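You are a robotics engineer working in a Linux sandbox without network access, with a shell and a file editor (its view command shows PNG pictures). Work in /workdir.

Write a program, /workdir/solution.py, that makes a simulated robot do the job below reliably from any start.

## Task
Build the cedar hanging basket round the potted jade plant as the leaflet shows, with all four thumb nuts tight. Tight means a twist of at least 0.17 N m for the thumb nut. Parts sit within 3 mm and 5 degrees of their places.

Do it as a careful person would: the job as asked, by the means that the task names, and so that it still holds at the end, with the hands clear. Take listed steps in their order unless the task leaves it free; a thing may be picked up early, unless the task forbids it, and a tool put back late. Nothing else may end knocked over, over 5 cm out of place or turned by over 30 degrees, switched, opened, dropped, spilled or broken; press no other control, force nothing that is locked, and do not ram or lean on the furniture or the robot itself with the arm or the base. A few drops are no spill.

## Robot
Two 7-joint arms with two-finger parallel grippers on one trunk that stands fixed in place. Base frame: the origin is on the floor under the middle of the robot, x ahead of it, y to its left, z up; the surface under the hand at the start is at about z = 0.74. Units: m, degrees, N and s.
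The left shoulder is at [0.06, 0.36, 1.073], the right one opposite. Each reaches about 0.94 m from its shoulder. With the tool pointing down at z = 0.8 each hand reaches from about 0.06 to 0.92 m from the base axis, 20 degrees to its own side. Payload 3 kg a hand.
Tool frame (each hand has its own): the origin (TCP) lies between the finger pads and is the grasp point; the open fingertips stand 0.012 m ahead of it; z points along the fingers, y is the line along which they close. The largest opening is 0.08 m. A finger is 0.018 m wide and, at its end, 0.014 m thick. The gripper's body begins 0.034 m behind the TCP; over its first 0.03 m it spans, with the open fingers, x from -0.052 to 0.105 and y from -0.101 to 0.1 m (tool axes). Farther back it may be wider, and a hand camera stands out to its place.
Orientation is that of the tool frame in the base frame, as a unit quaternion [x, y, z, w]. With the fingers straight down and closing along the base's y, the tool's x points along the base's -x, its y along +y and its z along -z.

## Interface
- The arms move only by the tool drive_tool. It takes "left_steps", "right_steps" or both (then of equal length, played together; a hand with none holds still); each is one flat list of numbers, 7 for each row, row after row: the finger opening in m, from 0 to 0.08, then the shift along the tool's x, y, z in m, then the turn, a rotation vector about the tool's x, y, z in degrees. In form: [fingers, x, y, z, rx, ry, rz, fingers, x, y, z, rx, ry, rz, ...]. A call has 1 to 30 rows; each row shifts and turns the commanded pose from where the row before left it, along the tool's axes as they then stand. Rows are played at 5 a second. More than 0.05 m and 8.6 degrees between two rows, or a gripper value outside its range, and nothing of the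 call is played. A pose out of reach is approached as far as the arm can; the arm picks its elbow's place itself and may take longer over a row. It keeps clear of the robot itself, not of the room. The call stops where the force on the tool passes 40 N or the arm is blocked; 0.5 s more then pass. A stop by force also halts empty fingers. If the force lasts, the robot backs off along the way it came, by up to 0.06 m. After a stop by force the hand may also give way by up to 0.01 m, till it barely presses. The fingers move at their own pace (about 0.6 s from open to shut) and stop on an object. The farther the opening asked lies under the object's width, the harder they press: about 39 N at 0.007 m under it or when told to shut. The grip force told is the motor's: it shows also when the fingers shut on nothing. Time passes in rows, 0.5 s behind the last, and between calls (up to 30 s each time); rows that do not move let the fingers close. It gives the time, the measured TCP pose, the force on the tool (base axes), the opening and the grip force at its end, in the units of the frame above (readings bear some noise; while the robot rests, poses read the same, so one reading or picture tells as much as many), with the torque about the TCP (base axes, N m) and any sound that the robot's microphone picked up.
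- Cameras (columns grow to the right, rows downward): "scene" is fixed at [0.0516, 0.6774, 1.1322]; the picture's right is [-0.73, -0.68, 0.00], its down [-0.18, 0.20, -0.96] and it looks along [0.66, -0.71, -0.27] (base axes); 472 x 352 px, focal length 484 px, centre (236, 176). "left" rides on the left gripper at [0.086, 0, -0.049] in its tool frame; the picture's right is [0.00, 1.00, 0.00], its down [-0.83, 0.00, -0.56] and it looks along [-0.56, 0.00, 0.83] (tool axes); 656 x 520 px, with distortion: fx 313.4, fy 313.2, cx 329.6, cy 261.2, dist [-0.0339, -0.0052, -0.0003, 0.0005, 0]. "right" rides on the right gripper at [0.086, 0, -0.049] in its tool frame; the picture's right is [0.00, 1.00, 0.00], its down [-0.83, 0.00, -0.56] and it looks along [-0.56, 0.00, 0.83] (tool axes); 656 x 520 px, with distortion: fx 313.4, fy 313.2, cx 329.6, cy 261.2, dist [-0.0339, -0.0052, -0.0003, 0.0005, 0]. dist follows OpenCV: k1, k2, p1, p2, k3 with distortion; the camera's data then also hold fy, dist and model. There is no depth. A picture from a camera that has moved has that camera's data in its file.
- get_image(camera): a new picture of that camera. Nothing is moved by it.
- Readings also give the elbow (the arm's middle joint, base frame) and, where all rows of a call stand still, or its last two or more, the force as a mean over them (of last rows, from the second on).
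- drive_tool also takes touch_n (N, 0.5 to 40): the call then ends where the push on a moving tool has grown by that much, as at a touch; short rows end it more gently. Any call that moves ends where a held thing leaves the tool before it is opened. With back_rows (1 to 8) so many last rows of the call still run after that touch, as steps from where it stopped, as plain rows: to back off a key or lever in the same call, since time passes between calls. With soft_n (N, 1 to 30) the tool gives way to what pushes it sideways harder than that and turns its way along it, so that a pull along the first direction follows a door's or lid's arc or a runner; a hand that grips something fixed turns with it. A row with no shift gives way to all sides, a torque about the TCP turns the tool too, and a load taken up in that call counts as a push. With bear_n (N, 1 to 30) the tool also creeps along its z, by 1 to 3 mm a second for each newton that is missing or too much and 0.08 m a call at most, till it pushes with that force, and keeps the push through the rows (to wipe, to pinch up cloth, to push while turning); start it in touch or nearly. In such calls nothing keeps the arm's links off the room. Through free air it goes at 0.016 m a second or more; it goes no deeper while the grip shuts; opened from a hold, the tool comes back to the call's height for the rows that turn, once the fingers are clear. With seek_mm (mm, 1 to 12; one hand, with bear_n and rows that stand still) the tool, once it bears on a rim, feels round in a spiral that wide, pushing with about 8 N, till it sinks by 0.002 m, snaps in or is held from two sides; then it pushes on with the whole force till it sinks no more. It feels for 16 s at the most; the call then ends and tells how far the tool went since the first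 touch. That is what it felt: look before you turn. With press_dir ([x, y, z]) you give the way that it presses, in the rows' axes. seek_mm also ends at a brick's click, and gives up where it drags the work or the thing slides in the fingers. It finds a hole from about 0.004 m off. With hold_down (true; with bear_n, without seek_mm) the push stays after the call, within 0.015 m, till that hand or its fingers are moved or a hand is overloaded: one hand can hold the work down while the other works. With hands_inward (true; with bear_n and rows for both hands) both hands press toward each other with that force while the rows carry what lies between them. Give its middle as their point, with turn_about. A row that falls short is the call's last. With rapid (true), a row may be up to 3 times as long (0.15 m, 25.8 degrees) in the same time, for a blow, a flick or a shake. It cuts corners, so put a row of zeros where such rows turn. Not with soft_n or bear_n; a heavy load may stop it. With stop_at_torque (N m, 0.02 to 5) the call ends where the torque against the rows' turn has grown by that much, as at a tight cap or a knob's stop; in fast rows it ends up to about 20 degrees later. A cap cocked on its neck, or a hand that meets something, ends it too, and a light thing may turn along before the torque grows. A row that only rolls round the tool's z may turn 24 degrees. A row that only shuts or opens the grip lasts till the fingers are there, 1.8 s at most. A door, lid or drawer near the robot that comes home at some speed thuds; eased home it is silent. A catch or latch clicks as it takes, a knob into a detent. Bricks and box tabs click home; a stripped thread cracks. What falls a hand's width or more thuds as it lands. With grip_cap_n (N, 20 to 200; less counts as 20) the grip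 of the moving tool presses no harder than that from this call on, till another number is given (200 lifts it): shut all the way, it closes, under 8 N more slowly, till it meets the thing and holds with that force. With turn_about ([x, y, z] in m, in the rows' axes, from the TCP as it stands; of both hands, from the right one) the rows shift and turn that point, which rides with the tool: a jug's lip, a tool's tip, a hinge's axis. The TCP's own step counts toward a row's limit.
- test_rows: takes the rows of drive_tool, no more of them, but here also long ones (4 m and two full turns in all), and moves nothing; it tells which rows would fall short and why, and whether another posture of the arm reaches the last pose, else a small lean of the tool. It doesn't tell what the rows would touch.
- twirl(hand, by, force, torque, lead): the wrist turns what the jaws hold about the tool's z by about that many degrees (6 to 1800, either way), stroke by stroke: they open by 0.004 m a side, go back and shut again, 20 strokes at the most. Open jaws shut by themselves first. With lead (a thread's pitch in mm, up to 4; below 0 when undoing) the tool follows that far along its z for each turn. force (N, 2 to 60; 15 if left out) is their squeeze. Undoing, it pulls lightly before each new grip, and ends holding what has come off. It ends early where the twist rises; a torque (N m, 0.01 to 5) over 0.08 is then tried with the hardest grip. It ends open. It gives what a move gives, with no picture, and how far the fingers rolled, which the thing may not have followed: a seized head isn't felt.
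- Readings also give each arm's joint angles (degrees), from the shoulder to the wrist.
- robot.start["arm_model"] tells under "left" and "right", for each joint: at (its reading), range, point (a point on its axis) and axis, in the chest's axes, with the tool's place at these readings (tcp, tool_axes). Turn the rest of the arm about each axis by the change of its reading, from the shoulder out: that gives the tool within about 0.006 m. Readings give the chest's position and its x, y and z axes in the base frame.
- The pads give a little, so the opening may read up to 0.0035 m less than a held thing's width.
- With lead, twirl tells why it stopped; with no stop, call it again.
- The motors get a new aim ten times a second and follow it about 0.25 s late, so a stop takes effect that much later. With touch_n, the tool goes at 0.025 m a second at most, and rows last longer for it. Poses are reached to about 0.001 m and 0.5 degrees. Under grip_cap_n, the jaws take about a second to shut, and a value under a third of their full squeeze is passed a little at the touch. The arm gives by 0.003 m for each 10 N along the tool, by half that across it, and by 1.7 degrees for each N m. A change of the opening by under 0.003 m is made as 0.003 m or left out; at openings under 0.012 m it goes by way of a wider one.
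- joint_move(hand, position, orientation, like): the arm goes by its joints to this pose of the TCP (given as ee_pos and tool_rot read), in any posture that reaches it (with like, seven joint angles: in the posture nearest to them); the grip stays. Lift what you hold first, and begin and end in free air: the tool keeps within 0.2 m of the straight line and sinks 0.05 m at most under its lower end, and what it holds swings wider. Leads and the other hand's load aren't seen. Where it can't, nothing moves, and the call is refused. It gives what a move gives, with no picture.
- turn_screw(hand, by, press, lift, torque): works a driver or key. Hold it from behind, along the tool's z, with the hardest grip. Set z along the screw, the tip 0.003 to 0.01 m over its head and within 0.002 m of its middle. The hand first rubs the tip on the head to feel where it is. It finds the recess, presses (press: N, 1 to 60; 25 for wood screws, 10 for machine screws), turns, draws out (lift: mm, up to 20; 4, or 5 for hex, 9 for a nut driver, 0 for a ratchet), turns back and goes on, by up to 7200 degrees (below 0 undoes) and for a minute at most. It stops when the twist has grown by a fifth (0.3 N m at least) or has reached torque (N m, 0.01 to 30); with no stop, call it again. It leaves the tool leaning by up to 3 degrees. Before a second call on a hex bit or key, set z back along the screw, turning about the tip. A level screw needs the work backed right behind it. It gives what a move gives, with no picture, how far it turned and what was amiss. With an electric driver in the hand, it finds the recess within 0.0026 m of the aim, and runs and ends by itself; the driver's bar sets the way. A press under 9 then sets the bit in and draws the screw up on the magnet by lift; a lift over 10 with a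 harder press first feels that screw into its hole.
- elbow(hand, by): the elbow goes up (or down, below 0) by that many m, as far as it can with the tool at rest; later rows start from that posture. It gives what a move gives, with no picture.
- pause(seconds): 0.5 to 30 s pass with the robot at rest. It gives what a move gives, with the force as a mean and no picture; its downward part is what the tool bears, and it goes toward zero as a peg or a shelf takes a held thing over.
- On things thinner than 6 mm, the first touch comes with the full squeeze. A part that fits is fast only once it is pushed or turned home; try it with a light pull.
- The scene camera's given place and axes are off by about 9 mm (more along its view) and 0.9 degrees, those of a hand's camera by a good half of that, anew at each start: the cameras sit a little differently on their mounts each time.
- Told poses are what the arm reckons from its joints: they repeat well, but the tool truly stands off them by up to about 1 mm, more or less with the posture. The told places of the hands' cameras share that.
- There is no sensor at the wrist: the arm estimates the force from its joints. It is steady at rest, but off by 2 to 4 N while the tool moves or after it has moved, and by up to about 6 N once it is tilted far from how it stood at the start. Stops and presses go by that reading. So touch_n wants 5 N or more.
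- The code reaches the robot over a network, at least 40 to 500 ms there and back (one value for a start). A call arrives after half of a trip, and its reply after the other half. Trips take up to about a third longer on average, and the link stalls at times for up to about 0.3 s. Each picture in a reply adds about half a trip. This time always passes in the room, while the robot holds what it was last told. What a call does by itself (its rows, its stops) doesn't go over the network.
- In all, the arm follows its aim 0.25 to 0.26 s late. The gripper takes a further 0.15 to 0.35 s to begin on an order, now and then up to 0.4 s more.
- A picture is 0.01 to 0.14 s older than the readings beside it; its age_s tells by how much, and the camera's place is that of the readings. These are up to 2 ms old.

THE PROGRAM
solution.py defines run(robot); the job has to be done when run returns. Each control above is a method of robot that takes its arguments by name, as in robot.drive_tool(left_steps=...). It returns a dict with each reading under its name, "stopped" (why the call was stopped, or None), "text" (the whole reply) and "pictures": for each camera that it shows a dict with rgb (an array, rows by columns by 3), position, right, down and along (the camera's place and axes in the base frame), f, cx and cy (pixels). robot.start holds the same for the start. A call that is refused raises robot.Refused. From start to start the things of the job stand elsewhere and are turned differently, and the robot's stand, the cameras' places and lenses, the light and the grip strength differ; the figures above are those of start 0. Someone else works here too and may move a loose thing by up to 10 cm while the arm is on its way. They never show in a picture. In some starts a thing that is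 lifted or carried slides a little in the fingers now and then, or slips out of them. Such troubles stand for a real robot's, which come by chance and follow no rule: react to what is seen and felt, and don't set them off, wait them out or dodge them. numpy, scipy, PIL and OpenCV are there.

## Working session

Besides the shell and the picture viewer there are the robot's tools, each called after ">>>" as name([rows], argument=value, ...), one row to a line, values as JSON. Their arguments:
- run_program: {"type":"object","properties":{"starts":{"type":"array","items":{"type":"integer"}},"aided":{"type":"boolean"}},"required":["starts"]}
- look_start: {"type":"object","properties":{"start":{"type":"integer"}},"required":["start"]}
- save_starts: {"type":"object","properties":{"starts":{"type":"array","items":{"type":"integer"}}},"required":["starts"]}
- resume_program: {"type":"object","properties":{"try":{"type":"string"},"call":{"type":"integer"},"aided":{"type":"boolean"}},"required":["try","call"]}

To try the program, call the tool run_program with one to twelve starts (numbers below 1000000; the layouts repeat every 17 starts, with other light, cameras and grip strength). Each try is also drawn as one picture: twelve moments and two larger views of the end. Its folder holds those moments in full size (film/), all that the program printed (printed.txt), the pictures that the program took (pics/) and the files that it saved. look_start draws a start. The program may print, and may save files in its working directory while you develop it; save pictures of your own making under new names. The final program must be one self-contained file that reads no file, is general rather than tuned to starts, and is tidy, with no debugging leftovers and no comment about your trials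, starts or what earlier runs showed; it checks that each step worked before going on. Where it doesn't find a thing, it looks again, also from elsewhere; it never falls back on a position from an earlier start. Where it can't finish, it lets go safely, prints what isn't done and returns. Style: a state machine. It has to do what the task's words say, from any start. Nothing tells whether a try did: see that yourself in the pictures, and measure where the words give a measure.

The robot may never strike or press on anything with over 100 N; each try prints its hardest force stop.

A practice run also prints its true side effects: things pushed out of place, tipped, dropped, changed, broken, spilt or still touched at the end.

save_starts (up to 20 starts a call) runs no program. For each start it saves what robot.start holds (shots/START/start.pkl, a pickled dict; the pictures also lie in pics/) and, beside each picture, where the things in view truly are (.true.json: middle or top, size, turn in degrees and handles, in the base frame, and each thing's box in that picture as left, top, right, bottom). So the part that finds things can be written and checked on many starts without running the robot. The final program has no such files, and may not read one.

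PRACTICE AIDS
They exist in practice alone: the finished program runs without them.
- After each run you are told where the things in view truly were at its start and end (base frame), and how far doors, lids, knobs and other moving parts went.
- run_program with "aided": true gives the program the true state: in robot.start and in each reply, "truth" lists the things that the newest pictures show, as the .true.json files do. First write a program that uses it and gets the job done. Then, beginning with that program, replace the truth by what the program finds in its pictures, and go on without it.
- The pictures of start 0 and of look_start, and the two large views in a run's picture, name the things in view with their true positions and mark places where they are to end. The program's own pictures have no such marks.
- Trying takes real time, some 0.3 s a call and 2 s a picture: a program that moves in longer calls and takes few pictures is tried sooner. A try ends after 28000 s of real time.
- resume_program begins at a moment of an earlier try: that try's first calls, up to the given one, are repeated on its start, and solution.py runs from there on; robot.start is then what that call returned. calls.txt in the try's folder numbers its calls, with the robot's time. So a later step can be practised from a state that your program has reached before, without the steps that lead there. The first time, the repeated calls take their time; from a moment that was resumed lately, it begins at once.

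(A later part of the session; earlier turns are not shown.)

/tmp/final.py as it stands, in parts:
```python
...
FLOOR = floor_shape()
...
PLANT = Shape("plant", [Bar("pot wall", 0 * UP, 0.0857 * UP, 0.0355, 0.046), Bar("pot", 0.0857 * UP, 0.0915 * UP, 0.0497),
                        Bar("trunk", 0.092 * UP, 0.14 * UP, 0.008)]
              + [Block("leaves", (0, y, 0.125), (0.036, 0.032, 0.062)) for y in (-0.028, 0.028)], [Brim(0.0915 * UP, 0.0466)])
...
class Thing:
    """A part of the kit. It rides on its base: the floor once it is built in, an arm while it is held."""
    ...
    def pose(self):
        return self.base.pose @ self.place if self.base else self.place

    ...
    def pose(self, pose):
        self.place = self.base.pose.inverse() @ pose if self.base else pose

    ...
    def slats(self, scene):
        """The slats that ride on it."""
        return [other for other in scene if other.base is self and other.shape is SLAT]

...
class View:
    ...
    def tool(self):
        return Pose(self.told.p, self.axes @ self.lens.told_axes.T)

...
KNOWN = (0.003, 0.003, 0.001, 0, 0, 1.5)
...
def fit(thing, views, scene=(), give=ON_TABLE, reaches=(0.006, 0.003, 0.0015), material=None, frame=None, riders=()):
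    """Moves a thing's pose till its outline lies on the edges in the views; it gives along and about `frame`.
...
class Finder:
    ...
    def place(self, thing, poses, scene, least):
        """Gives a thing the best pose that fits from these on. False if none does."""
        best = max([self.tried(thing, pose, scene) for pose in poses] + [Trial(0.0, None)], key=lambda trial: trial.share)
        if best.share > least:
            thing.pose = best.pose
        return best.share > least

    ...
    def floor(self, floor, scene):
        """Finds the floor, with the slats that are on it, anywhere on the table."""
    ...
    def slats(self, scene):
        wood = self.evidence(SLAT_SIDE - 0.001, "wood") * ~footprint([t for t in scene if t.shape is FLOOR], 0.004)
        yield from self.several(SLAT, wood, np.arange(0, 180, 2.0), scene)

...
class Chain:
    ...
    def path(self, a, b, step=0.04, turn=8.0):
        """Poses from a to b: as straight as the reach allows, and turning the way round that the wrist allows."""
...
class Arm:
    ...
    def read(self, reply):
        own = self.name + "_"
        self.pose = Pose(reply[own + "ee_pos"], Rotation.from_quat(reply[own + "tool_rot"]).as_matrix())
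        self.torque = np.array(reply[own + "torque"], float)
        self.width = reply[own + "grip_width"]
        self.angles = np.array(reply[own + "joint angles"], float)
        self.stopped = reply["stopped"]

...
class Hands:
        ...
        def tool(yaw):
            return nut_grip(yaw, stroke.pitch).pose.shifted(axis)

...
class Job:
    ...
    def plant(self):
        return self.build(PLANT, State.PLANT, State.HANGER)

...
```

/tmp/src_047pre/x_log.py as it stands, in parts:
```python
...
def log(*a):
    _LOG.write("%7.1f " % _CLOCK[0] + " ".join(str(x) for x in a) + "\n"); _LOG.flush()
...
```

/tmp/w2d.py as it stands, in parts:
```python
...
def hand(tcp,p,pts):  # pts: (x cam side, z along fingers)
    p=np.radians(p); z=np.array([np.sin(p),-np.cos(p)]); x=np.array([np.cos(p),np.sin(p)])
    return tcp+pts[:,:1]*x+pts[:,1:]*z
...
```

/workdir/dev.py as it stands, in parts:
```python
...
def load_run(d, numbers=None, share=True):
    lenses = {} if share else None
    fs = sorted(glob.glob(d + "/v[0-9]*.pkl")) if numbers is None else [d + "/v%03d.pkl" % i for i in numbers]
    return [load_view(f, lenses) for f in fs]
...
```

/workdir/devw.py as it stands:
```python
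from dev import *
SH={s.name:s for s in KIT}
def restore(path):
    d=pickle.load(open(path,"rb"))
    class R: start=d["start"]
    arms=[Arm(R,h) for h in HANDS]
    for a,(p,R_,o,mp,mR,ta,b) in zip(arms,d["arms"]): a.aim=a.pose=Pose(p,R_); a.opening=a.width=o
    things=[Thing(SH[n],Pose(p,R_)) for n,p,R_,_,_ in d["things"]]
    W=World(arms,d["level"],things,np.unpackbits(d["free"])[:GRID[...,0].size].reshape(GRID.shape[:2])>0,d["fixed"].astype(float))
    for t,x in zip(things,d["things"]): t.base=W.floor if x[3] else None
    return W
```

View /workdir/runs/047_start4014/film.png

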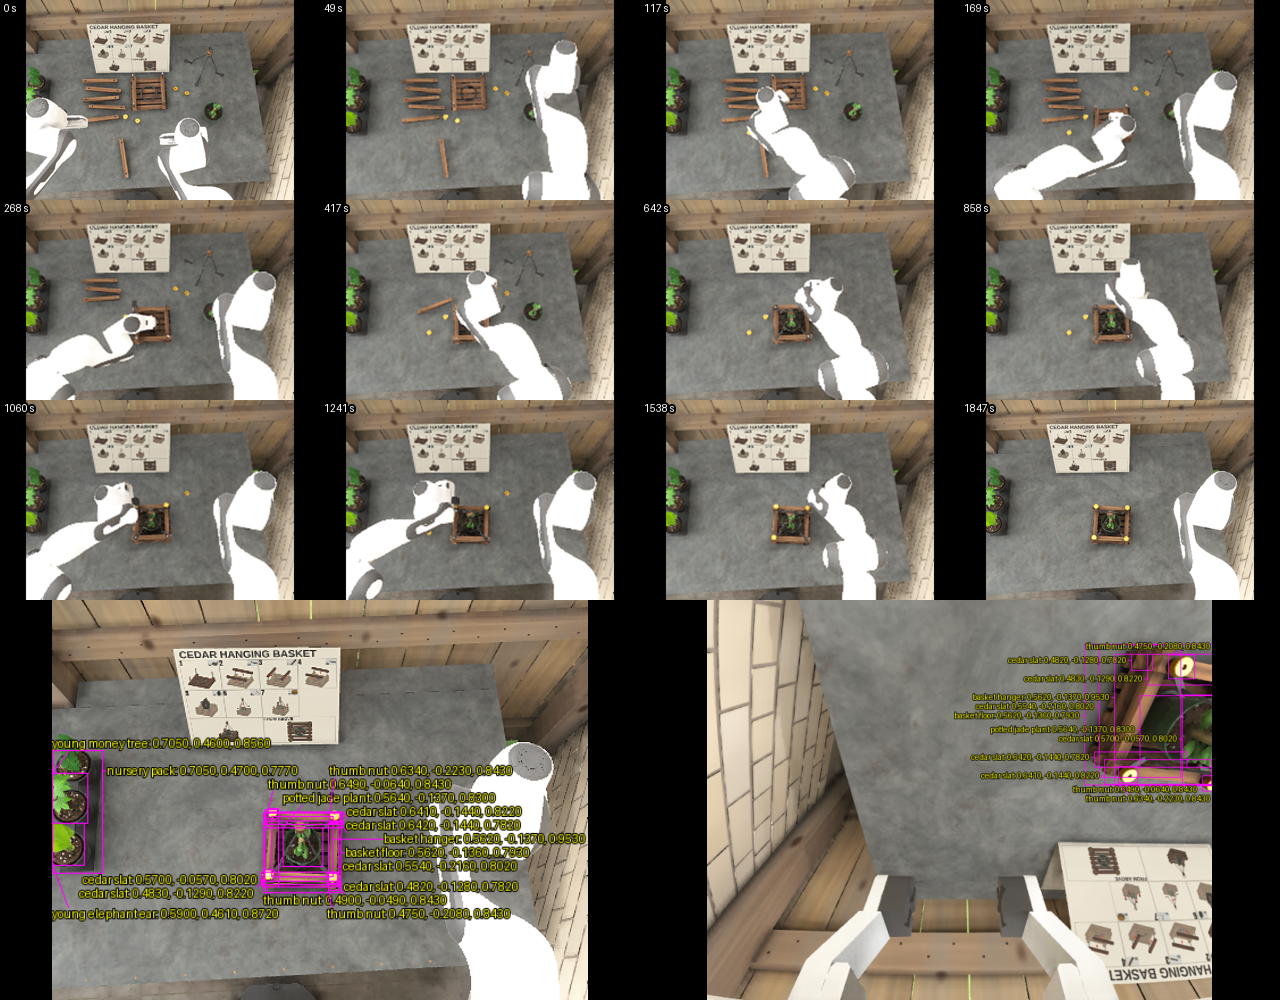

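```bash
cd /workdir; cat > /tmp/t10.py <<'E'
import sys; sys.path.insert(0,'/workdir')
from devw import *
import glob, re
for d in sorted(glob.glob('/workdir/runs/%s_start*'%sys.argv[1])):
    L=open(d+'/log.txt').read().split('\n')
    S=sorted(glob.glob(d+'/s*.pkl'))
    W=restore(S[-1]); plant=next(t for t in W.things if t.shape is PLANT)
    if plant.loose: continue
    i=max(k for k,l in enumerate(L) if 'STATE check' in l)
    ns=[int(l.split()[2]) for l in L[i:] if re.search(r' look \d+',l)]
    views=load_run(d,ns)
    first=W.floor.pose.R@plant.place.p
    out=[]
    for vs in ([views[0]],[views[1]],views):
        fl=Thing(FLOOR,W.floor.pose); old=W.floor.pose
        fit(W.floor,vs,W.things,KNOWN,(0.003,0.0015))
        seen=Thing(PLANT,plant.pose); r=fit(seen,vs,[t for t in W.things if t is not plant],KNOWN,(0.004,0.002,0.0015))
        out.append('%s %.2f/%d'%(np.round(1000*(seen.pose.p-W.floor.pose.p)[:2],1),*r)); W.floor.pose=old
    print(d[-4:],'placed',np.round(1000*first[:2],1),'end',' | '.join(out))
E
python3 /tmp/t10.py 047; python3 /tmp/t10.py 037
```

```text
4006 placed [1.  0.5] end [ 2.1 -1. ] 0.80/55 | [3.  0.6] 0.87/54 | [ 2.1 -0.1] 0.77/109
4007 placed [-0.1  1. ] end [ 1.4 -1.3] 0.73/55 | [1.6 1.8] 0.69/55 | [1.5 0.6] 0.64/109
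4008 placed [0.2 0.2] end [ 3.4 -1.3] 0.67/54 | [3.2 1.8] 0.75/55 | [3.6 0. ] 0.68/111
4009 placed [-0.   0.7] end [-1.2 -1.1] 0.75/55 | [-0.7  0.9] 0.86/56 | [-0.8 -0.1] 0.72/109
4010 placed [-0.3  0.2] end [ 1.8 -2. ] 0.80/55 | [1.3 0.7] 0.67/55 | [ 1.3 -1.2] 0.62/110
4011 placed [ 1.  -0.3] end [ 2.8 -2.9] 0.60/53 | [3.1 0.2] 0.76/55 | [ 2.9 -0.9] 0.63/110
4012 placed [0.5 0.9] end [ 1.9 -1.8] 0.76/55 | [3.5 0.8] 0.72/46 | [ 2.3 -1.3] 0.74/101
4013 placed [ 0.8 -0.7] end [ 3.1 -3.2] 0.80/54 | [ 3.4 -0.8] 0.77/56 | [ 3.1 -2.2] 0.73/110
4014 placed [0.7 0.4] end [ 3.  -1.6] 0.70/56 | [ 2.1 -2.2] 0.55/55 | [ 2.7 -2.5] 0.79/112
4017 placed [0.  0.3] end [ 2.8 -1.2] 0.78/55 | [3.3 0.6] 0.82/57 | [ 2.9 -0.4] 0.72/112
2043 placed [ 0.  -0.1] end [ 2.9 -1.6] 0.77/56 | [3.  0.5] 0.84/55 | [ 2.7 -0.5] 0.78/111
2044 placed [ 0.1 -0.7] end [ 2.  -3.1] 0.67/52 | [ 2.2 -1.4] 0.82/55 | [ 1.9 -1.4] 0.60/108
2046 placed [ 0.9 -0.3] end [ 2.8 -0.8] 0.83/53 | [3.5 0.8] 0.84/55 | [2.9 0. ] 0.75/108
2047 placed [-0.1  0.3] end [-0.1  0.7] 0.61/54 | [0.8 0.9] 0.67/55 | [0.5 0.7] 0.65/108
2048 placed [-1.  -0.1] end [ 1.2 -1.7] 0.87/55 | [1.9 0.3] 0.80/55 | [ 1.4 -0.8] 0.79/110
2049 placed [0.2 1.2] end [ 1.7 -1.1] 0.71/55 | [2.3 1.7] 0.87/55 | [ 2.  -0.1] 0.72/110
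2050 placed [-0.3 -1.2] end [ 2.7 -3.3] 0.63/49 | [ 3.4 -1. ] 0.75/48 | [ 3.2 -2.3] 0.72/97
```

```bash
cd /workdir; cat > /tmp/t11.py <<'E'
import sys; sys.path.insert(0,'/workdir')
from devw import *
import glob, re
for d in sorted(sum([glob.glob('/workdir/runs/%s*'%a) for a in sys.argv[1:]],[])):
    L=open(d+'/log.txt').read().split('\n')
    W=restore(sorted(glob.glob(d+'/s*.pkl'))[-1]); plant=next(t for t in W.things if t.shape is PLANT)
    print(d[-4:],'placed',np.round(1000*(W.floor.pose.R@plant.place.p)[:2],1))
    T=[k for k,l in enumerate(L) if 'TIGHTEN' in l]
    for k in T:
        e=next(j for j in range(k,len(L)) if 'STATE' in L[j])
        ns=[int(l.split()[2]) for l in L[k:e] if re.search(r' look \d+',l)]
        views=load_run(d,[ns[0],ns[-1]]); out=[]; fls=[]
        calls=sum(l.split()[1]=='.' for l in L[k:e])
        for v in views:
            fl=next(t for t in v.world if t.shape is FLOOR); pl=next(t for t in v.world if t.shape is PLANT)
            fit(fl,[v],v.world,KNOWN,(0.008,0.004,0.002,0.0015),riders=fl.slats(v.world))
            seen=Thing(PLANT,pl.pose); r=fit(seen,[v],[t for t in v.world if t is not pl],(0.003,0.003,0.0001,0,0,0),(0.004,0.002,0.0015))
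            out.append((1000*(seen.pose.p-fl.pose.p)[:2],r)); fls.append(fl.pose)
        nut=np.array(re.findall(r'-?\d\.\d+',L[k].split('TIGHTEN')[1]),float)
        print('  ',views[0].hand[0],np.round(100*(nut-fls[0].p)[:2]),'tilt %.0f'%(180-views[0].tool.tilt),'calls',calls,'plant',np.round(out[0][0],1),'%.2f/%d'%out[0][1],'->',np.round(out[1][0],1),'%.2f/%d'%out[1][1],' d',np.round(out[1][0]-out[0][0],1),' floor d',np.round(1000*(fls[1].p-fls[0].p)[:2],1),'%.1f'%(fls[1].yaw-fls[0].yaw))
E
python3 /tmp/t11.py 047
```

```text
4006 placed [1.  0.5]
   r [ 7. -9.] tilt 26 calls 86 plant [0.6 0.9] 0.81/36 -> [-0.2  1.8] 0.81/42  d [-0.8  0.9]  floor d [1.  4.4] -3.0
   l [9. 7.] tilt 26 calls 79 plant [-0.6 -0.3] 0.87/38 -> [ 1. -1.] 0.83/35  d [ 1.6 -0.7]  floor d [-1.5  0.6] -1.0
   l [-7.  9.] tilt 14 calls 54 plant [ 2.7 -0.9] 0.89/35 -> [ 2.6 -0.8] 0.85/41  d [-0.1  0. ]  floor d [-1.2 -0.5] -0.8
   r [-9. -7.] tilt 14 calls 59 plant [3.  0.8] 0.87/23 -> [2.5 1.1] 0.92/37  d [-0.5  0.3]  floor d [0.8 1.5] -0.7
4007 placed [-0.1  1. ]
   r [ 7. -9.] tilt 26 calls 68 plant [-1.2  2.2] 0.73/37 -> [-1.4  1.3] 0.78/41  d [-0.2 -0.9]  floor d [-0.1  1.1] -0.9
   l [9. 7.] tilt 26 calls 60 plant [-1.7 -1. ] 0.71/38 -> [ 0.6 -0.5] 0.86/35  d [2.3 0.5]  floor d [-1.8  1.7] -2.1
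   l [-7.  9.] tilt 14 calls 56 plant [0.7 1.4] 0.76/34 -> [ 2.5 -1.2] 0.93/40  d [ 1.7 -2.6]  floor d [-0.5 -1.9] -1.4
   r [-9. -7.] tilt 14 calls 89 plant [3.1 2.7] 0.91/35 -> [0.  1.7] 0.77/35  d [-3.1 -1. ]  floor d [ 0.2 -1.3] -0.3
4008 placed [0.2 0.2]
   r [ 8. -8.] tilt 26 calls 74 plant [-0.9  1.9] 0.78/36 -> [-0.6  1.5] 0.82/38  d [ 0.4 -0.4]  floor d [-1.   1.9] -0.6
   l [8. 8.] tilt 26 calls 80 plant [ 0.1 -0.1] 0.76/37 -> [ 0.9 -1.5] 0.86/35  d [ 0.8 -1.4]  floor d [-2.8  1.4] -1.9
   l [-8.  8.] tilt 14 calls 58 plant [ 2.4 -0.3] 0.87/30 -> [1.5 0. ] 0.89/38  d [-0.9  0.4]  floor d [-1.  -0.6] -0.6
   r [-9. -8.] tilt 14 calls 71 plant [2.6 1.6] 0.81/31 -> [3.1 1.8] 0.81/37  d [0.6 0.2]  floor d [ 3.8 -0.8] -2.6
4009 placed [-0.   0.7]
   r [ 8. -8.] tilt 26 calls 74 plant [-1.5  2.7] 0.82/38 -> [-0.4  1.2] 0.92/36  d [ 1.1 -1.5]  floor d [-0.5  0.7] -0.3
   l [8. 8.] tilt 26 calls 60 plant [-1.2 -0.7] 0.89/38 -> [-1.5 -0.7] 0.84/37  d [-0.3  0. ]  floor d [-0.4  0.7] -0.2
   l [-8.  8.] tilt 14 calls 57 plant [-0.8 -0.2] 0.93/30 -> [-0.7 -0.2] 1.00/37  d [0.1 0.1]  floor d [-0.8 -0.9] -1.0
   r [-8. -8.] tilt 14 calls 59 plant [-0.   1.8] 0.94/31 -> [-0.8  1.2] 0.94/35  d [-0.7 -0.6]  floor d [-0.1  0.1] -0.1
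4010 placed [-0.3  0.2]
   r [ 8. -8.] tilt 26 calls 73 plant [-1.1  0.3] 0.61/38 -> [-2.   0.9] 0.67/39  d [-0.9  0.6]  floor d [-0.2  1. ] -1.0
   l [8. 8.] tilt 26 calls 78 plant [-2.5 -2.7] 0.71/38 -> [-1.7 -2.8] 0.86/35  d [ 0.8 -0.1]  floor d [-4.3  1.4] -2.7
   l [-7.  8.] tilt 14 calls 67 plant [-0.2 -1. ] 0.75/28 -> [-0.7 -0.4] 0.82/40  d [-0.5  0.6]  floor d [-0.9 -0. ] -0.7
   r [-9. -7.] tilt 14 calls 58 plant [0.3 0.5] 0.76/25 -> [ 0.3 -0.1] 0.97/35  d [ 0.  -0.6]  floor d [-0.4 -0.3] -0.1
4011 placed [ 1.  -0.3]
   r [ 7. -9.] tilt 26 calls 74 plant [-0.5  1.8] 0.78/36 -> [-0.8  1.2] 0.73/37  d [-0.3 -0.6]  floor d [-0.4  0.7] -0.1
   l [9. 7.] tilt 26 calls 74 plant [-0.8 -2.1] 0.84/38 -> [ 1.3 -2.2] 0.78/36  d [ 2.1 -0.1]  floor d [-0.6  0.9] -0.4
   l [-7.  9.] tilt 14 calls 77 plant [ 2.1 -1.5] 0.81/37 -> [ 2.2 -1.1] 0.85/41  d [0.  0.4]  floor d [-1.  -0.6] -0.8
   r [-9. -7.] tilt 14 calls 62 plant [2.9 0.7] 0.75/36 -> [2.3 0.4] 0.95/38  d [-0.6 -0.2]  floor d [0.4 0.6] -0.2
4012 placed [0.5 0.9]
   r [ 9. -7.] tilt 26 calls 68 plant [-1.4  1.2] 0.72/39 -> [-0.3 -0.1] 0.57/35  d [ 1.  -1.3]  floor d [-1.9 -0.3] 0.3
   l [7. 9.] tilt 26 calls 62 plant [-0.6 -0.9] 0.82/38 -> [ 0.1 -0.4] 0.79/42  d [0.7 0.5]  floor d [-2.4  0.1] -1.5
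   l [-8.  8.] tilt 14 calls 55 plant [0.7 0.5] 0.77/30 -> [ 2.3 -1. ] 0.83/35  d [ 1.6 -1.5]  floor d [-0.4 -0. ] -0.3
   r [-8. -8.] tilt 14 calls 56 plant [1.5 1.4] 0.88/24 -> [2.  1.1] 0.85/41  d [ 0.5 -0.3]  floor d [0.1 0.9] -0.5
4013 placed [ 0.8 -0.7]
   r [ 7. -9.] tilt 26 calls 70 plant [-0.3  0.9] 0.75/36 -> [-0.1 -0.1] 0.83/41  d [ 0.2 -1. ]  floor d [-1.5  0.2] -0.4
   l [9. 7.] tilt 26 calls 64 plant [-1.9 -3. ] 0.86/35 -> [ 1.7 -1.5] 0.81/36  d [3.5 1.4]  floor d [-2.9  2.5] -1.8
   l [-7.  9.] tilt 14 calls 58 plant [ 3.1 -2.6] 0.85/34 -> [ 2.8 -1.7] 0.90/40  d [-0.3  0.9]  floor d [-1.6 -0.8] -1.0
   r [-9. -7.] tilt 14 calls 59 plant [ 0.4 -0.9] 0.86/37 -> [2.8 0.5] 0.89/36  d [2.4 1.5]  floor d [ 1.3 -0.4] -1.0
4014 placed [0.7 0.4]
   r [ 8. -8.] tilt 26 calls 71 plant [-1.7  2.5] 0.74/35 -> [-0.1  0.5] 0.77/39  d [ 1.6 -2. ]  floor d [-0.6  0. ] -0.4
   l [8. 8.] tilt 26 calls 78 plant [-0.4 -1.7] 0.81/37 -> [ 1.5 -1.9] 0.84/37  d [ 1.9 -0.2]  floor d [-6.1  5.1] -4.2
   l [-7.  9.] tilt 14 calls 55 plant [ 2.7 -1.5] 0.90/30 -> [ 2.7 -2. ] 0.95/38  d [-0.1 -0.5]  floor d [-1.5 -0.3] -1.0
   r [-9. -7.] tilt 14 calls 57 plant [2.6 0.3] 0.93/28 -> [2.4 0.3] 0.89/36  d [-0.2  0. ]  floor d [-0.1  0.4] -0.1
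4017 placed [0.  0.3]
   r [ 7. -9.] tilt 26 calls 73 plant [-0.4  1. ] 0.71/38 -> [-0.6  1.2] 0.66/38  d [-0.2  0.2]  floor d [-0.1  0.2] -0.9
   l [9. 7.] tilt 26 calls 74 plant [-1.6 -1.9] 0.73/37 -> [ 0.8 -2.1] 0.75/36  d [ 2.4 -0.1]  floor d [-0.2  1.1] -0.7
   l [-7.  9.] tilt 14 calls 63 plant [ 2.7 -1.9] 0.94/36 -> [ 2.3 -0.8] 0.87/39  d [-0.4  1. ]  floor d [-0.6 -1.8] -1.5
   r [-9. -7.] tilt 14 calls 63 plant [2.7 0.7] 0.86/29 -> [2.6 0.7] 0.92/36  d [-0.2  0. ]  floor d [0.3 0.4] -0.7
```

```bash
cd /workdir; grep -n TIGHTEN runs/047_start4013/log.txt; awk '/TIGHTEN/{n++} n==2' runs/047_start4013/log.txt | sed 's/  */ /g' | cut -c1-150 | head -90
```

```text
825:  651.7 TIGHTEN [ 0.6218 -0.2229  0.8485]
958:  962.2 TIGHTEN [ 0.6344 -0.0631  0.8483]
1091: 1258.6 TIGHTEN [ 0.4784 -0.0462  0.8486]
1222: 1555.1 TIGHTEN [ 0.4546 -0.2037  0.8487]
 962.2 TIGHTEN [ 0.6344 -0.0631 0.8483]
 964.6 . 471 l [ 0.6339 -0.0631 0.9181] yaw -132.7 tilt 26.0 F [2.3 1.1 1.6] Tz 0.13 w 0.035 g0 q [ 28 42 3 80 26 66 -114] el 0.01 
 964.6 look 127 left
 964.6 fit nut [127] 0.89/82 by [-0.1 0.2 0.9] [ 0. 0. -0.] 
 964.6 fit nut [127] 0.89/82 by [0.1 0.1 0.1] [ 0. 0. -0.] 
 969.1 . 473 l [ 0.6346 -0.0618 0.8578] yaw -132.7 tilt 25.9 F [ 2. -0.3 1.9] Tz 0.13 w 0.035 g0 q [ 28 47 4 80 26 61 -116] el 0.01 
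 969.1 look 128 left
 969.1 fit nut [128] 0.75/56 by [-2. -2.4 -0.8] [0. 0. 0.] 
 969.1 fit nut [127, 128] 0.88/139 by [1.3 1.8 0.2] [0. 0. 0.] 
 972.6 . 475 l [ 0.6339 -0.0637 0.8523] yaw -89.8 tilt 25.8 F [-0.1 2. 2.3] Tz 0.17 w 0.0241 g38 q [ 34 40 0 97 40 35 -88] el -0.00 
 975.8 . 476 l [ 0.634 -0.0626 0.8521] yaw -174.9 tilt 26.0 F [3.8 1. 0.8] Tz 0.09 w 0.0241 g38 q [ 29 62 6 52 10 87 -144] el 0.01 
 980.8 . 477 l [ 0.6341 -0.0634 0.8524] yaw -89.9 tilt 26.2 F [-0.7 1.8 2.7] Tz 0.12 w 0.0241 g38 q [ 33 40 1 97 39 34 -88] el 0.00 
 983.9 . 478 l [ 0.634 -0.0622 0.8522] yaw -175.3 tilt 26.1 F [1.5 2.8 1.4] Tz 0.14 w 0.0241 g38 q [ 28 62 8 52 9 87 -144] el 0.01 
 989.1 . 479 l [ 0.6342 -0.0636 0.8522] yaw -89.9 tilt 25.9 F [-1. 0.7 1.1] Tz 0.17 w 0.0241 g38 q [ 34 40 1 97 39 34 -87] el 0.00 
 992.2 . 480 l [ 0.6337 -0.0626 0.8519] yaw -175.3 tilt 26.0 F [ 1.6 0.8 -0.6] Tz 0.13 w 0.0241 g38 q [ 28 62 7 52 9 87 -144] el 0.01 
 997.8 . 481 l [ 0.634 -0.0627 0.8519] yaw -90.0 tilt 26.1 F [-1. 1.1 1.4] Tz 0.15 w 0.0238 g38 q [ 32 40 2 98 38 34 -87] el 0.01 
 1000.9 . 482 l [ 0.6338 -0.0626 0.8517] yaw -175.3 tilt 26.1 F [1.6 2.2 0.7] Tz 0.02 w 0.0238 g38 q [ 28 62 8 52 8 87 -144] el 0.01 
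 1005.6 . 483 l [ 0.6344 -0.0634 0.8521] yaw -90.3 tilt 25.9 F [2.8 1.2 1.8] Tz 0.11 w 0.0238 g39 q [ 32 40 3 98 38 34 -87] el 0.01 
 1008.7 . 484 l [ 0.6337 -0.0627 0.8518] yaw -175.3 tilt 25.9 F [2.2 2.3 1.7] Tz 0.00 w 0.0238 g39 q [ 27 62 9 53 7 86 -144] el 0.01 
 1013.5 . 485 l [ 0.6345 -0.0633 0.8518] yaw -90.2 tilt 25.9 F [-0.2 2.2 2. ] Tz 0.13 w 0.0238 g39 q [ 33 40 2 97 38 34 -87] el 0.00 
 1016.6 . 486 l [ 0.634 -0.0624 0.8516] yaw -175.3 tilt 26.0 F [2.6 1.5 1.2] Tz 0.05 w 0.0238 g39 q [ 27 62 10 52 7 87 -144] el 0.01 
 1021.3 . 487 l [ 0.6347 -0.0637 0.8525] yaw -90.3 tilt 26.0 F [2. 0.9 2. ] Tz 0.21 w 0.0241 g39 q [ 32 40 3 97 38 34 -87] el 0.01 
 1024.3 . 488 l [ 0.6342 -0.0628 0.8522] yaw -175.2 tilt 26.2 F [2.7 2.4 0.5] Tz 0.05 w 0.0241 g39 q [ 27 62 9 52 8 87 -144] el 0.01 
 1029.5 . 489 l [ 0.6335 -0.0635 0.852 ] yaw -90.1 tilt 26.0 F [-0.2 1.5 2.9] Tz 0.14 w 0.0244 g38 q [ 31 40 4 98 36 33 -86] el 0.01 
 1032.6 . 490 l [ 0.6341 -0.0627 0.8518] yaw -175.0 tilt 25.9 F [1.7 1.4 0.7] Tz -0.05 w 0.0244 g38 q [ 27 62 10 53 6 87 -143] el 0.01 
 1037.6 . 491 l [ 0.6344 -0.063 0.8519] yaw -90.1 tilt 26.1 F [-0.6 3.9 2. ] Tz 0.17 w 0.0241 g38 q [ 30 40 5 98 36 33 -86] el 0.01 
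 1040.7 . 492 l [ 0.6339 -0.0629 0.8517] yaw -175.1 tilt 26.0 F [0.5 3.5 0.9] Tz 0.14 w 0.0241 g38 q [ 27 62 11 52 6 87 -143] el 0.02 
 1045.9 . 493 l [ 0.6343 -0.064 0.8521] yaw -90.0 tilt 26.1 F [0.7 1. 2.1] Tz -0.07 w 0.0238 g38 q [ 31 40 4 98 37 33 -86] el 0.01 
 1049.0 . 494 l [ 0.6344 -0.0628 0.8522] yaw -175.0 tilt 25.9 F [3.4 2. 0.5] Tz 0.07 w 0.0238 g37 q [ 26 62 12 53 6 86 -143] el 0.02 
 1053.4 . 495 l [ 0.6341 -0.0638 0.852 ] yaw -90.0 tilt 25.8 F [-0.6 1.7 1.1] Tz 0.10 w 0.0238 g40 q [ 31 40 4 98 36 33 -86] el 0.01 
 1056.5 . 496 l [ 0.6341 -0.0625 0.8518] yaw -175.1 tilt 25.9 F [2.9 2.7 0.8] Tz 0.11 w 0.0238 g39 q [ 26 62 12 53 5 87 -143] el 0.02 
 1061.1 . 497 l [ 0.6348 -0.0632 0.8525] yaw -90.0 tilt 25.9 F [2.3 3.7 1.1] Tz -0.01 w 0.0238 g39 q [ 30 40 5 98 36 33 -85] el 0.01 
 1064.2 . 498 l [ 0.634 -0.0627 0.8525] yaw -175.3 tilt 25.8 F [4.7 3.4 1.2] Tz 0.19 w 0.0238 g39 q [ 26 62 12 53 4 86 -143] el 0.02 
 1068.7 . 499 l [ 0.634 -0.063 0.8522] yaw -90.2 tilt 26.2 F [0.3 0.8 2. ] Tz 0.20 w 0.0241 g39 q [ 29 40 5 98 36 33 -86] el 0.01 
 1071.8 . 500 l [ 0.6344 -0.0627 0.852 ] yaw -175.2 tilt 26.0 F [1.1 3.2 0.8] Tz 0.14 w 0.0241 g39 q [ 25 62 13 52 4 87 -143] el 0.02 
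 1076.8 . 501 l [ 0.6341 -0.0631 0.8517] yaw -90.2 tilt 26.2 F [-1.1 0.3 2.3] Tz 0.15 w 0.0241 g38 q [ 28 40 7 98 34 32 -85] el 0.02 
 1079.9 . 502 l [ 0.6343 -0.0627 0.8515] yaw -175.3 tilt 26.1 F [0.6 3.2 2.2] Tz 0.03 w 0.0241 g38 q [ 25 63 13 52 4 87 -143] el 0.02 
 1085.3 . 503 l [ 0.6341 -0.0638 0.8525] yaw -90.1 tilt 25.8 F [0.2 1.6 1.2] Tz 0.07 w 0.0241 g38 q [ 28 40 7 98 33 32 -84] el 0.02 
 1088.3 . 504 l [ 0.6342 -0.0623 0.8522] yaw -175.1 tilt 26.0 F [0.1 1.9 1.2] Tz 0.10 w 0.0241 g38 q [ 25 62 13 53 4 86 -142] el 0.02 
 1093.6 . 505 l [ 0.6345 -0.0633 0.8526] yaw -90.3 tilt 26.1 F [ 0.7 -0.4 1.5] Tz 0.19 w 0.0241 g38 q [ 28 40 8 98 33 32 -84] el 0.02 
 1096.7 . 506 l [ 0.6335 -0.0619 0.8524] yaw -175.2 tilt 26.0 F [1.2 2.4 0.5] Tz 0.05 w 0.0238 g38 q [ 25 62 14 53 4 86 -142] el 0.02 
 1102.2 . 507 l [ 0.6344 -0.0628 0.8525] yaw -89.9 tilt 26.2 F [-0.2 4. 1.1] Tz 0.04 w 0.0238 g39 q [ 27 40 8 98 32 32 -84] el 0.02 
 1105.2 . 508 l [ 0.6344 -0.0626 0.8523] yaw -175.4 tilt 26.3 F [1.8 2.2 1.1] Tz 0.06 w 0.0238 g39 q [ 24 63 16 52 2 87 -142] el 0.02 
 1110.0 . 509 l [ 0.6343 -0.0633 0.852 ] yaw -89.9 tilt 25.8 F [3.8 1.4 2.7] Tz 0.05 w 0.0238 g39 q [ 26 40 10 98 30 32 -82] el 0.02 
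 1113.1 . 510 l [ 0.6339 -0.0626 0.8517] yaw -175.1 tilt 26.1 F [3.4 2.1 0.4] Tz -0.02 w 0.0238 g39 q [ 24 63 16 52 2 87 -142] el 0.02 
 1118.1 . 511 l [ 0.6339 -0.0634 0.8522] yaw -90.2 tilt 26.1 F [0.2 1.5 1.6] Tz 0.24 w 0.0241 g39 q [ 25 40 10 98 30 32 -83] el 0.03 
 1121.2 . 512 l [ 0.6347 -0.0626 0.8519] yaw -175.1 tilt 26.0 F [3.6 3. 0.3] Tz 0.09 w 0.0241 g39 q [ 24 63 16 53 2 86 -142] el 0.02 
 1126.4 . 513 l [ 0.6339 -0.0632 0.8523] yaw -89.9 tilt 25.9 F [-0.4 2.4 0.9] Tz 0.07 w 0.0241 g38 q [ 25 40 10 98 30 32 -82] el 0.03 
 1129.4 . 514 l [ 0.6346 -0.0625 0.8519] yaw -175.1 tilt 25.8 F [0.7 3.5 1.8] Tz 0.09 w 0.0241 g38 q [ 23 63 18 53 0 86 -141] el 0.03 
 1134.5 . 515 l [ 0.6341 -0.0633 0.8523] yaw -89.9 tilt 26.2 F [3.3 1.2 2. ] Tz 0.12 w 0.0244 g38 q [ 24 40 11 98 30 31 -82] el 0.03 
 1137.6 . 516 l [ 0.6345 -0.0624 0.8518] yaw -175.3 tilt 26.2 F [ 1.2 2.6 -0.3] Tz 0.01 w 0.0244 g38 q [ 23 63 17 52 1 87 -141] el 0.02 
 1142.4 . 517 l [ 0.634 -0.0631 0.8522] yaw -90.2 tilt 25.7 F [-0.7 2.4 1.1] Tz 0.11 w 0.0241 g38 q [ 24 40 11 98 29 32 -82] el 0.03 
 1145.5 . 518 l [ 0.6343 -0.0622 0.8522] yaw -175.2 tilt 26.2 F [1.7 2.8 2.3] Tz 0.09 w 0.0241 g37 q [ 22 63 19 52 -1 87 -141] el 0.03 
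 1150.1 . 519 l [ 0.6345 -0.0634 0.8528] yaw -90.2 tilt 26.2 F [2.8 0.8 3.5] Tz 0.10 w 0.0238 g39 q [ 23 40 12 98 28 31 -81] el 0.03 
 1153.2 . 520 l [ 0.634 -0.0623 0.8526] yaw -175.2 tilt 26.3 F [1.4 4.8 2.4] Tz 0.06 w 0.0238 g39 q [ 23 63 18 52 0 87 -141] el 0.03 
 1157.8 . 521 l [ 0.6341 -0.0635 0.8525] yaw -90.4 tilt 26.1 F [-0.3 2.8 4.3] Tz 0.20 w 0.0238 g39 q [ 23 40 13 98 28 31 -81] el 0.03 
 1160.9 . 522 l [ 0.6341 -0.062 0.8525] yaw -175.2 tilt 26.3 F [2.5 2.9 3.1] Tz 0.11 w 0.0238 g39 q [ 23 63 18 52 0 87 -141] el 0.03 
 1165.8 . 523 l [ 0.6345 -0.0638 0.8525] yaw -90.0 tilt 26.2 F [3. 0.8 3.4] Tz 0.11 w 0.0238 g40 q [ 21 41 14 98 26 30 -80] el 0.04 
 1170.3 . 524 l [ 0.6331 -0.063 0.8523] yaw -135.2 tilt 26.2 F [-2.2 3.1 2.9] Tz 0.05 w 0.0238 g39 q [ 18 50 18 79 13 60 -112] el 0.04 
 1174.0 . 525 l [ 0.6342 -0.0636 0.8521] yaw -90.2 tilt 26.1 F [1.3 2.4 2.7] Tz 0.15 w 0.0241 g38 q [ 21 41 14 99 26 30 -80] el 0.04 
 1178.5 . 526 l [ 0.633 -0.0628 0.8521] yaw -135.2 tilt 26.0 F [-0.6 2.7 0.8] Tz 0.12 w 0.0241 g39 q [ 17 50 18 79 13 60 -112] el 0.04 
 1182.4 . 527 l [ 0.6332 -0.0638 0.8522] yaw -90.2 tilt 25.8 F [0.7 1.8 2.4] Tz 0.08 w 0.0238 g38 q [ 22 41 14 99 26 30 -80] el 0.04 
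 1186.9 . 528 l [ 0.6336 -0.0639 0.8521] yaw -135.2 tilt 25.8 F [-0.3 1.5 0.4] Tz 0.25 w 0.0238 g38 q [ 18 50 18 79 13 60 -112] el 0.04 
 1190.6 . 529 l [ 0.6343 -0.0631 0.8524] yaw -90.0 tilt 25.8 F [2.5 2.6 1.5] Tz 0.05 w 0.0241 g39 q [ 22 41 14 99 26 30 -79] el 0.04 
 1195.4 . 530 l [ 0.634 -0.063 0.8524] yaw -117.6 tilt 25.9 F [2. 0.7 2.3] Tz -0.27 w 0.0238 g39 q [ 18 46 17 88 19 48 -100] el 0.04 STOP stopped in r
 1198.8 . 531 l [ 0.6344 -0.0637 0.8525] yaw -89.5 tilt 26.3 F [-0.4 -0.9 1.3] Tz 0.20 w 0.0238 g39 q [ 22 40 14 99 27 29 -80] el 0.04 
 1199.8 . 532 l [ 0.6352 -0.0629 0.8527] yaw -90.2 tilt 25.9 F [0.1 0.4 2.5] Tz 0.13 w 0.0238 g39 q [ 22 41 14 99 26 30 -80] el 0.04 STOP stopped in r
 1202.3 . 533 l [ 0.6334 -0.0633 0.8527] yaw -90.1 tilt 25.9 F [1.7 0.3 2.8] Tz 0.11 w 0.0238 g39 q [ 22 40 14 99 26 30 -80] el 0.04 
 1206.8 . 534 l [ 0.6338 -0.0629 0.8528] yaw -122.6 tilt 26.1 F [0.3 0.7 3.1] Tz 0.19 w 0.0238 g39 q [ 16 47 19 86 16 51 -103] el 0.05 STOP stopped in
 1208.7 . 535 l [ 0.6337 -0.0629 0.873 ] yaw -122.5 tilt 26.1 F [1.1 1.1 1.1] Tz 0.02 w 0.0347 g0 q [ 16 45 19 86 16 53 -102] el 0.05 
 1210.3 . 536 l [ 0.6333 -0.0629 0.9128] yaw -122.5 tilt 26.1 F [1.5 1.9 1. ] Tz 0.04 w 0.0347 g0 q [ 16 41 20 86 16 56 -101] el 0.04 
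 1210.3 look 129 left
 1210.3 fit floor [129] 0.71/216 by [-3.1 2.5 0.3] [ 0. 0. -1.8] 
 1210.3 fit floor [129] 0.58/118 by [ 0.2 0.1 -0. ] [0. 0. 0.1] 
 1210.3 fit nut [129] 0.94/82 by [-0.6 -0.5 0. ] [-1.5 1. -0. ] 
 1210.3 fit nut [129] 0.94/82 by [-0.1 -0.1 -0.1] [-0.3 0.3 -0. ] 
 1210.3 STATE nuts call 537
 1210.3 START_NUT left BUILD nut [0.48 0.0297 0.7483] yaw -0 -> [ 0.4748 -0.0439 0.8426] yaw 28 open 0.035
 1212.2 . 538 l [ 0.6334 -0.0628 0.9131] yaw -122.4 tilt 25.9 F [-0.1 1.6 1. ] Tz 0.01 w 0.0347 g0 q [ 28 40 3 85 28 59 -107] el 0.01 
 1215.1 . 539 l [0.4811 0.03 0.817 ] yaw -80.0 tilt 14.0 F [-0.1 1.7 1.2] Tz -0.02 w 0.0347 g0 q [ 41 23 -1 134 37 15 -75] el -0.00 
 1215.1 look 130 left
 1215.1 fit nut [130] 1.00/81 by [0.1 0.1 0. ] [ 0. 0. -0.] 
 1215.1 fit nut [130] 1.00/81 by [ 0. -0.1 -0.1] [0. 0. 0.] 
 1215.1 fit nut [130] 1.00/81 by [ 0. -0. -0.] [0. 0. 0.] 
 1219.6 . 541 l [0.4794 0.0298 0.7566] yaw -80.0 tilt 14.0 F [-0.3 2.4 1.8] Tz -0.02 w 0.0347 g0 q [ 37 32 4 130 45 9 -83] el 0.01 
 1219.6 look 131 left
 1219.6 fit nut [131] 1.00/72 by [-0.3 0.2 -0.2] [ 0. 0. -0.] 
 1219.6 fit nut [130, 131] 0.99/153 by [ 0.2 -0.5 -0.1] [0. 0. 0.] 
 1221.4 . 543 l [0.4794 0.0297 0.7565] yaw -80.0 tilt 14.0 F [-0.3 2.9 1.6] Tz -0.01 w 0.0241 g39 q [ 37 32 4 130 45 9 -83] el 0.01 
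 1223.7 . 544 l [0.4797 0.0294 0.7761] yaw -80.0 tilt 14.0 F [ 0.5 2.2 -0.3] Tz 0.03 w 0.0241 g39 q [ 39 29 2 132 43 11 -81] el 0.01 
```

```bash
cd /workdir; ls -la src/x_e*; tail -n 50 src/x_e5.py src/x_e6.py src/x_e7.py; for r in 033 034 035 036; do echo == $r; head -c 1500 runs/${r}_start1017/printed.txt; grep -iE "drift|EXP|plant " runs/${r}_start1017/log.txt | grep -v " fit " | head -20 | cut -c1-200; done
```

```text
-rw-r--r-- 1 agent agent 1038 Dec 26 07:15 src/x_e1.py
-rw-r--r-- 1 agent agent 2596 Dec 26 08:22 src/x_e2.py
-rw-r--r-- 1 agent agent  825 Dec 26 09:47 src/x_e3.py
-rw-r--r-- 1 agent agent 1959 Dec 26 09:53 src/x_e4.py
-rw-r--r-- 1 agent agent  862 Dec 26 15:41 src/x_e5.py
-rw-r--r-- 1 agent agent 1569 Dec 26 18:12 src/x_e6.py
-rw-r--r-- 1 agent agent 1843 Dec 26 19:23 src/x_e7.py
-rw-r--r-- 1 agent agent 2665 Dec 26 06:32 src/x_exp.py
==> src/x_e5.py <==


# development only: a picture at every second stroke; slow and quick closing in turn
_play5 = Arm.play; _N5 = [0, 0]
def _play6(self, script, **k):
    stroke = len(script) > 2 and not isinstance(script[0], Pose) and script[0] == NUT_OPENING and not isinstance(script[-1], Pose) and script[-1] == 0.0
    if not stroke: return _play5(self, script, **k)
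    slow = (_N5[0] + _N5[1]) % 2
    r = _play5(self, script, grip_cap_n=60 if slow else 200)
    _N5.append(0)
    if len(_N5) % 2:
        log("STROKE", "slow" if slow else "quick", len(_N5) - 2); self.look()
    return r
Arm.play = _play6
_tighten5 = Hands.tighten
def _tighten6(self, nut):
    _N5[0] += 1; _N5[1] = int(1e4 * self.world.level) % 2; del _N5[2:]
    try: _tighten5(self, nut)
    finally:
        for a in self.world.arms: _play5(a, [a.opening], grip_cap_n=200)
Hands.tighten = _tighten6

==> src/x_e6.py <==


def EXPERIMENT(job, state):
    world, hands = job.world, job.hands
    left, right = job.arms
    nut = [n for n in world.built(NUT) if n not in world.tight][0]; seat = world.seat_of(nut)
    stroke = max(world.strokes(world.floor.pose, seat), key=lambda s: min(s.width, 100) + s.pitch - s.arm.pose.gap(nut.pose)[0])
    arm = stroke.arm; log(arm.name, stroke[1:])
    hands.reach_for(Move(arm, nut, nut_grip(stroke.middle - nut.pose.yaw, stroke.pitch), nut.pose, []))
    axis = at_height(nut.pose.p, world.level + seat.p[2])
    tool = lambda yaw: nut_grip(yaw, stroke.pitch).pose.shifted(axis)
    right.opening = OPEN
    right.cruise(Pose([0.62, -0.29, 1.09], tool_axes(105, 3)))
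    def shot(tag): log("SHOT", tag); right.look()
    shot("start"); shot("start")
    def one(high, low, pre=[], dy=0.0):
        top = tool(high).shifted(dy * tool(high).R[:, 1])
        arm.play([NUT_OPENING] + arm.chain.path(arm.aim, top) + [top] + pre + [0.0])
        arm.move(tool(low), turn=8.0, rest=1)
    def some(tag, n, back=False, dy=0.0, flip=1, **k):
        for i in range(n): one(*((stroke.low, stroke.high) if back else (stroke.high, stroke.low)), dy=dy * flip ** i, **k)
        arm.play([NUT_OPENING]); shot(tag); shot(tag)
    some("dy-1 25.5", 5, dy=-0.001, pre=[0.0255]); some("dy-1 24", 5, dy=-0.001, pre=[0.024]); some("dy-1 29 25.5", 5, dy=-0.001, pre=[0.029, 0.0255])
    some("dy-1 26.5", 4, dy=-0.001, pre=[0.0265])
    some("back two", 8, back=True, pre=[0.0255])
    some("dy+1.5 25.5", 4, dy=0.0015, pre=[0.0255]); some("dy-1 plain", 4, dy=-0.001)

==> src/x_e7.py <==
def EXPERIMENT(job, state):
    arm = next(a for a in job.arms if a.name == "right")
    def tell(what):
        r = arm.robot.get_image(camera="right"); arm.look()
        print(what, "w", arm.width, [(t["name"][-6:], np.round(t["centre"], 3), t["tilt"]) for t in r["truth"] if t["name"] in ("potted jade plant", "basket hanger")])
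    # the hanger by its knob, camera under
    plant = flat_pose(0.579, -0.317, 0.7403, 80)
    tool = plant @ Pose(np.array([0.048, 0, 0.086]), tool_axes(0, 0)) 
    tool = Pose(tool.p, tool_axes(80 - 90, 40))
    arm.opening = 0.02
    arm.go(tool.raised(0.12))
    ok = arm.move(tool, step=0.005, rest=3, touch_n=7)
    print("down", ok, arm.pose.p.round(4), tool.p.round(4))
    tell("at rim")
    arm.jaws(0.0)
    tell("shut")
    arm.go(arm.aim.raised(0.1))
    tell("lifted")
    arm.go(Pose(arm.aim.p + (-0.05, -0.05, 0), tool_axes(-10, -40)))
    tell("swung")
    arm.go(arm.aim.raised(0.03)); arm.go(arm.aim.raised(-0.03))
    tell("shaken")
    arm.go(Pose(arm.aim.p + (0.05, 0.05, 0), tool_axes(-10, 40)))
    tell("back")
    arm.move(tool, step=0.005, rest=3, touch_n=7)
    arm.jaws(0.02)
    arm.go(arm.aim.raised(0.12))
    tell("let go")
    arm.opening = 0.05
    tool = Pose(np.array([0.709, -0.502, 0.7403 + 0.193]), tool_axes(180 - 20, -55))
    arm.go(Pose(np.array([0.55, -0.45, 1.1]), tool_axes(-70, 0)))
    tool = Pose(tool.p, tool_axes(-20, 55))
    arm.go(tool.shifted(-0.08 * tool.R[:, 2]))
    ok = arm.move(tool, step=0.005, rest=3, touch_n=7)
    arm.jaws(0.0)
    tell("knob")
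    arm.go(arm.aim.raised(0.1))
    tell("lifted")
    arm.go(Pose(arm.aim.p + (-0.15, 0, 0), tool_axes(-20, -45)))
    tell("swung")
    arm.go(arm.aim.raised(0.03)); arm.go(arm.aim.raised(-0.03))
    tell("shaken")
    arm.go(Pose(arm.aim.p + (0.15, 0, 0), tool_axes(-20, 55)))
    tell("back")
== 033
== 034
== 035
== 036
```

```bash
cd /workdir; cat t_drift.py; ls /tmp/*.py | head -50; grep -E "SHOT|look" runs/036_start1017/log.txt | head -40; grep -E "SHOT" runs/035_start1017/log.txt | uniq -f1; grep -E "SHOT" runs/034_start1017/log.txt | uniq -f1
```

```text
from dev import *
for d in sorted(sum([glob.glob("runs/%s*"%a) for a in sys.argv[1:]],[])):
    L=open(d+"/log.txt").read().split("\n"); tag=None; print(d); out=[]
    for l in L:
        w=l.split()
        if len(w)<2: continue
        if w[1] in ("TIGHTEN","START_NUT") or w[1]=="BUILD_IN" and "hanger" in l: tag=w[1][0]; out.append("\n  "+(l[8:50] if tag=="T" else tag))
        if w[1]=="STATE" and w[2] in ("survey","check"): tag=None
        if w[1]=="look" and tag:
            v=load_view(d+"/v%03d.pkl"%int(w[2])); W=v.world; p=next(t for t in W if t.shape is PLANT); fl=next(t for t in W if t.shape is FLOOR)
            if np.linalg.norm((v.tool.p-fl.pose.p)[:2])>0.17: continue
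            p.rest_on(fl); s0,c0=fit(fl,[v],W,KNOWN,(0.006,0.003,0.0015),riders=fl.slats(W)); s,c=fit(p,[v],W,(0.003,0.003,0,0,0,0),(0.006,0.003,0.0015))
            o=1000*(p.pose.p-fl.pose.p); out.append("%s(%.1f,%.1f)"%(w[2],*o[:2]))
    print(*out)
/tmp/d1.py
/tmp/d2.py
/tmp/d3.py
/tmp/d4.py
/tmp/d5.py
/tmp/drops.py
/tmp/e1.py
/tmp/ed.py
/tmp/final.py
/tmp/t1.py
/tmp/t10.py
/tmp/t11.py
/tmp/t2.py
/tmp/t3.py
/tmp/t4.py
/tmp/t5.py
/tmp/t6.py
/tmp/t7.py
/tmp/t8.py
/tmp/t9.py
/tmp/tall.py
/tmp/unused.py
/tmp/w2d.py
/tmp/wrap.py
/tmp/x_e8.py
/tmp/x_few.py
/tmp/x_res.py
 1542.7   look 1 left
 1546.8   look 2 left
 1550.9 SHOT start
 1550.9   look 3 right
 1550.9 SHOT start
 1550.9   look 4 right
 1593.1 SHOT dy-1 25.5
 1593.1   look 5 right
 1593.1 SHOT dy-1 25.5
 1593.1   look 6 right
 1637.1 SHOT dy-1 24
 1637.1   look 7 right
 1637.1 SHOT dy-1 24
 1637.1   look 8 right
 1681.5 SHOT dy-1 29 25.5
 1681.5   look 9 right
 1681.5 SHOT dy-1 29 25.5
 1681.5   look 10 right
 1717.0 SHOT dy-1 26.5
 1717.0   look 11 right
 1717.0 SHOT dy-1 26.5
 1717.0   look 12 right
 1781.3 SHOT back two
 1781.3   look 13 right
 1781.3 SHOT back two
 1781.3   look 14 right
 1813.8 SHOT dy+1.5 25.5
 1813.8   look 15 right
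 1813.8 SHOT dy+1.5 25.5
 1813.8   look 16 right
 1849.1 SHOT dy-1 plain
 1849.1   look 17 right
 1849.1 SHOT dy-1 plain
 1849.1   look 18 right
 1550.9 SHOT start
 1602.0 SHOT two 25.5
 1653.2 SHOT two 24
 1705.3 SHOT dither
 1805.0 SHOT back two
 1847.0 SHOT dy +1
 1888.3 SHOT dy -1
 1922.0 SHOT base
 1550.9 SHOT start
 1583.6 SHOT lift
 1617.8 SHOT push
 1652.7 SHOT cap
 1686.4 SHOT base
 1721.3 SHOT push
 1784.1 SHOT back
 1816.1 SHOT push
 1850.5 SHOT base
 1881.3 SHOT back
 1914.0 SHOT lift
```

```bash
cd /workdir; head -30 /tmp/d5.py; echo; head -30 /tmp/d4.py; ls t_d*.py; cat t_d7.py
```

```text
import sys; sys.path.insert(0,"/workdir")
from dev import *
d="/workdir/runs/031_start1019"
for a in (59,125,201):
    V=load_run(d,range(a,a+18)); W=V[0].world; T=Finder(V,0.7397).kit(W); p=next(t for t in T if t.shape is PLANT); print(len(T),p.pose.p,p.pose.yaw,p.pose.tilt)

import sys; sys.path.insert(0,"/workdir")
from dev import *
d="/workdir/runs/031_start1019"
for a in map(int,sys.argv[1:]):
    V=load_run(d,range(a,a+18)); W=V[0].world; F=Finder(V,0.7397); p=next(t for t in W if t.shape is PLANT)
    bv=best_views(p,V); print(a,p.pose.p,"best views",[v.number for v in bv],[ "%.2f/%d"%fit(Thing(PLANT,p.pose),[v],W[:0],ON_TABLE,(0.008,0.004,0.002)) for v in bv])
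    print("  tried",F.tried(p,p.pose,W).share,"recognise",F.recognise(Thing(PLANT,p.pose),[t for t in W if t is not p]),"search",[(t.pose.p,t.pose.yaw) for t in F.plants([t for t in W if t is not p])])
    if a==int(sys.argv[1]): mont([overlay(p,v,W,330) for v in bv],3,"/workdir/v/m.png")
t_d5.py
t_d6.py
t_d7.py
t_dbg.py
t_dbg2.py
t_dims.py
t_dims2.py
t_dims3.py
t_drift.py
from dev import *
for d in sorted(sum([glob.glob("runs/%s*"%a) for a in sys.argv[1:]],[])):
    L=open(d+"/log.txt").read().split("\n"); tag=None; ns=[]; order=[]
    for l in L:
        w=l.split()
        if len(w)<3: continue
        if w[1]=="TIGHTEN": order.append([float(x) for x in l[l.index('[')+1:l.index(']')].split()][:2])
        if w[1]=="STATE": tag=w[2]
        if w[1]=="look" and tag=="check": ns.append(int(w[2]))
    if len(ns)<2: continue
    vs=[load_view(d+"/v%03d.pkl"%n) for n in ns[-2:]]; W=vs[-1].world; p=next(t for t in W if t.shape is PLANT); fl=next(t for t in W if t.shape is FLOOR)
    p.rest_on(fl); fit(fl,vs,W,KNOWN,(0.006,0.003,0.0015),riders=fl.slats(W)); was=p.pose.p-fl.pose.p; s,c=fit(p,vs,W,(0.003,0.003,0,0,0,0),(0.006,0.003,0.0015))
    print(d,"before",np.round(1000*was[:2],1),"after",np.round(1000*(p.pose.p-fl.pose.p)[:2],1),[("F" if x>fl.pose.p[0] else "N")+("L" if y>fl.pose.p[1] else "R") for x,y in order])
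```

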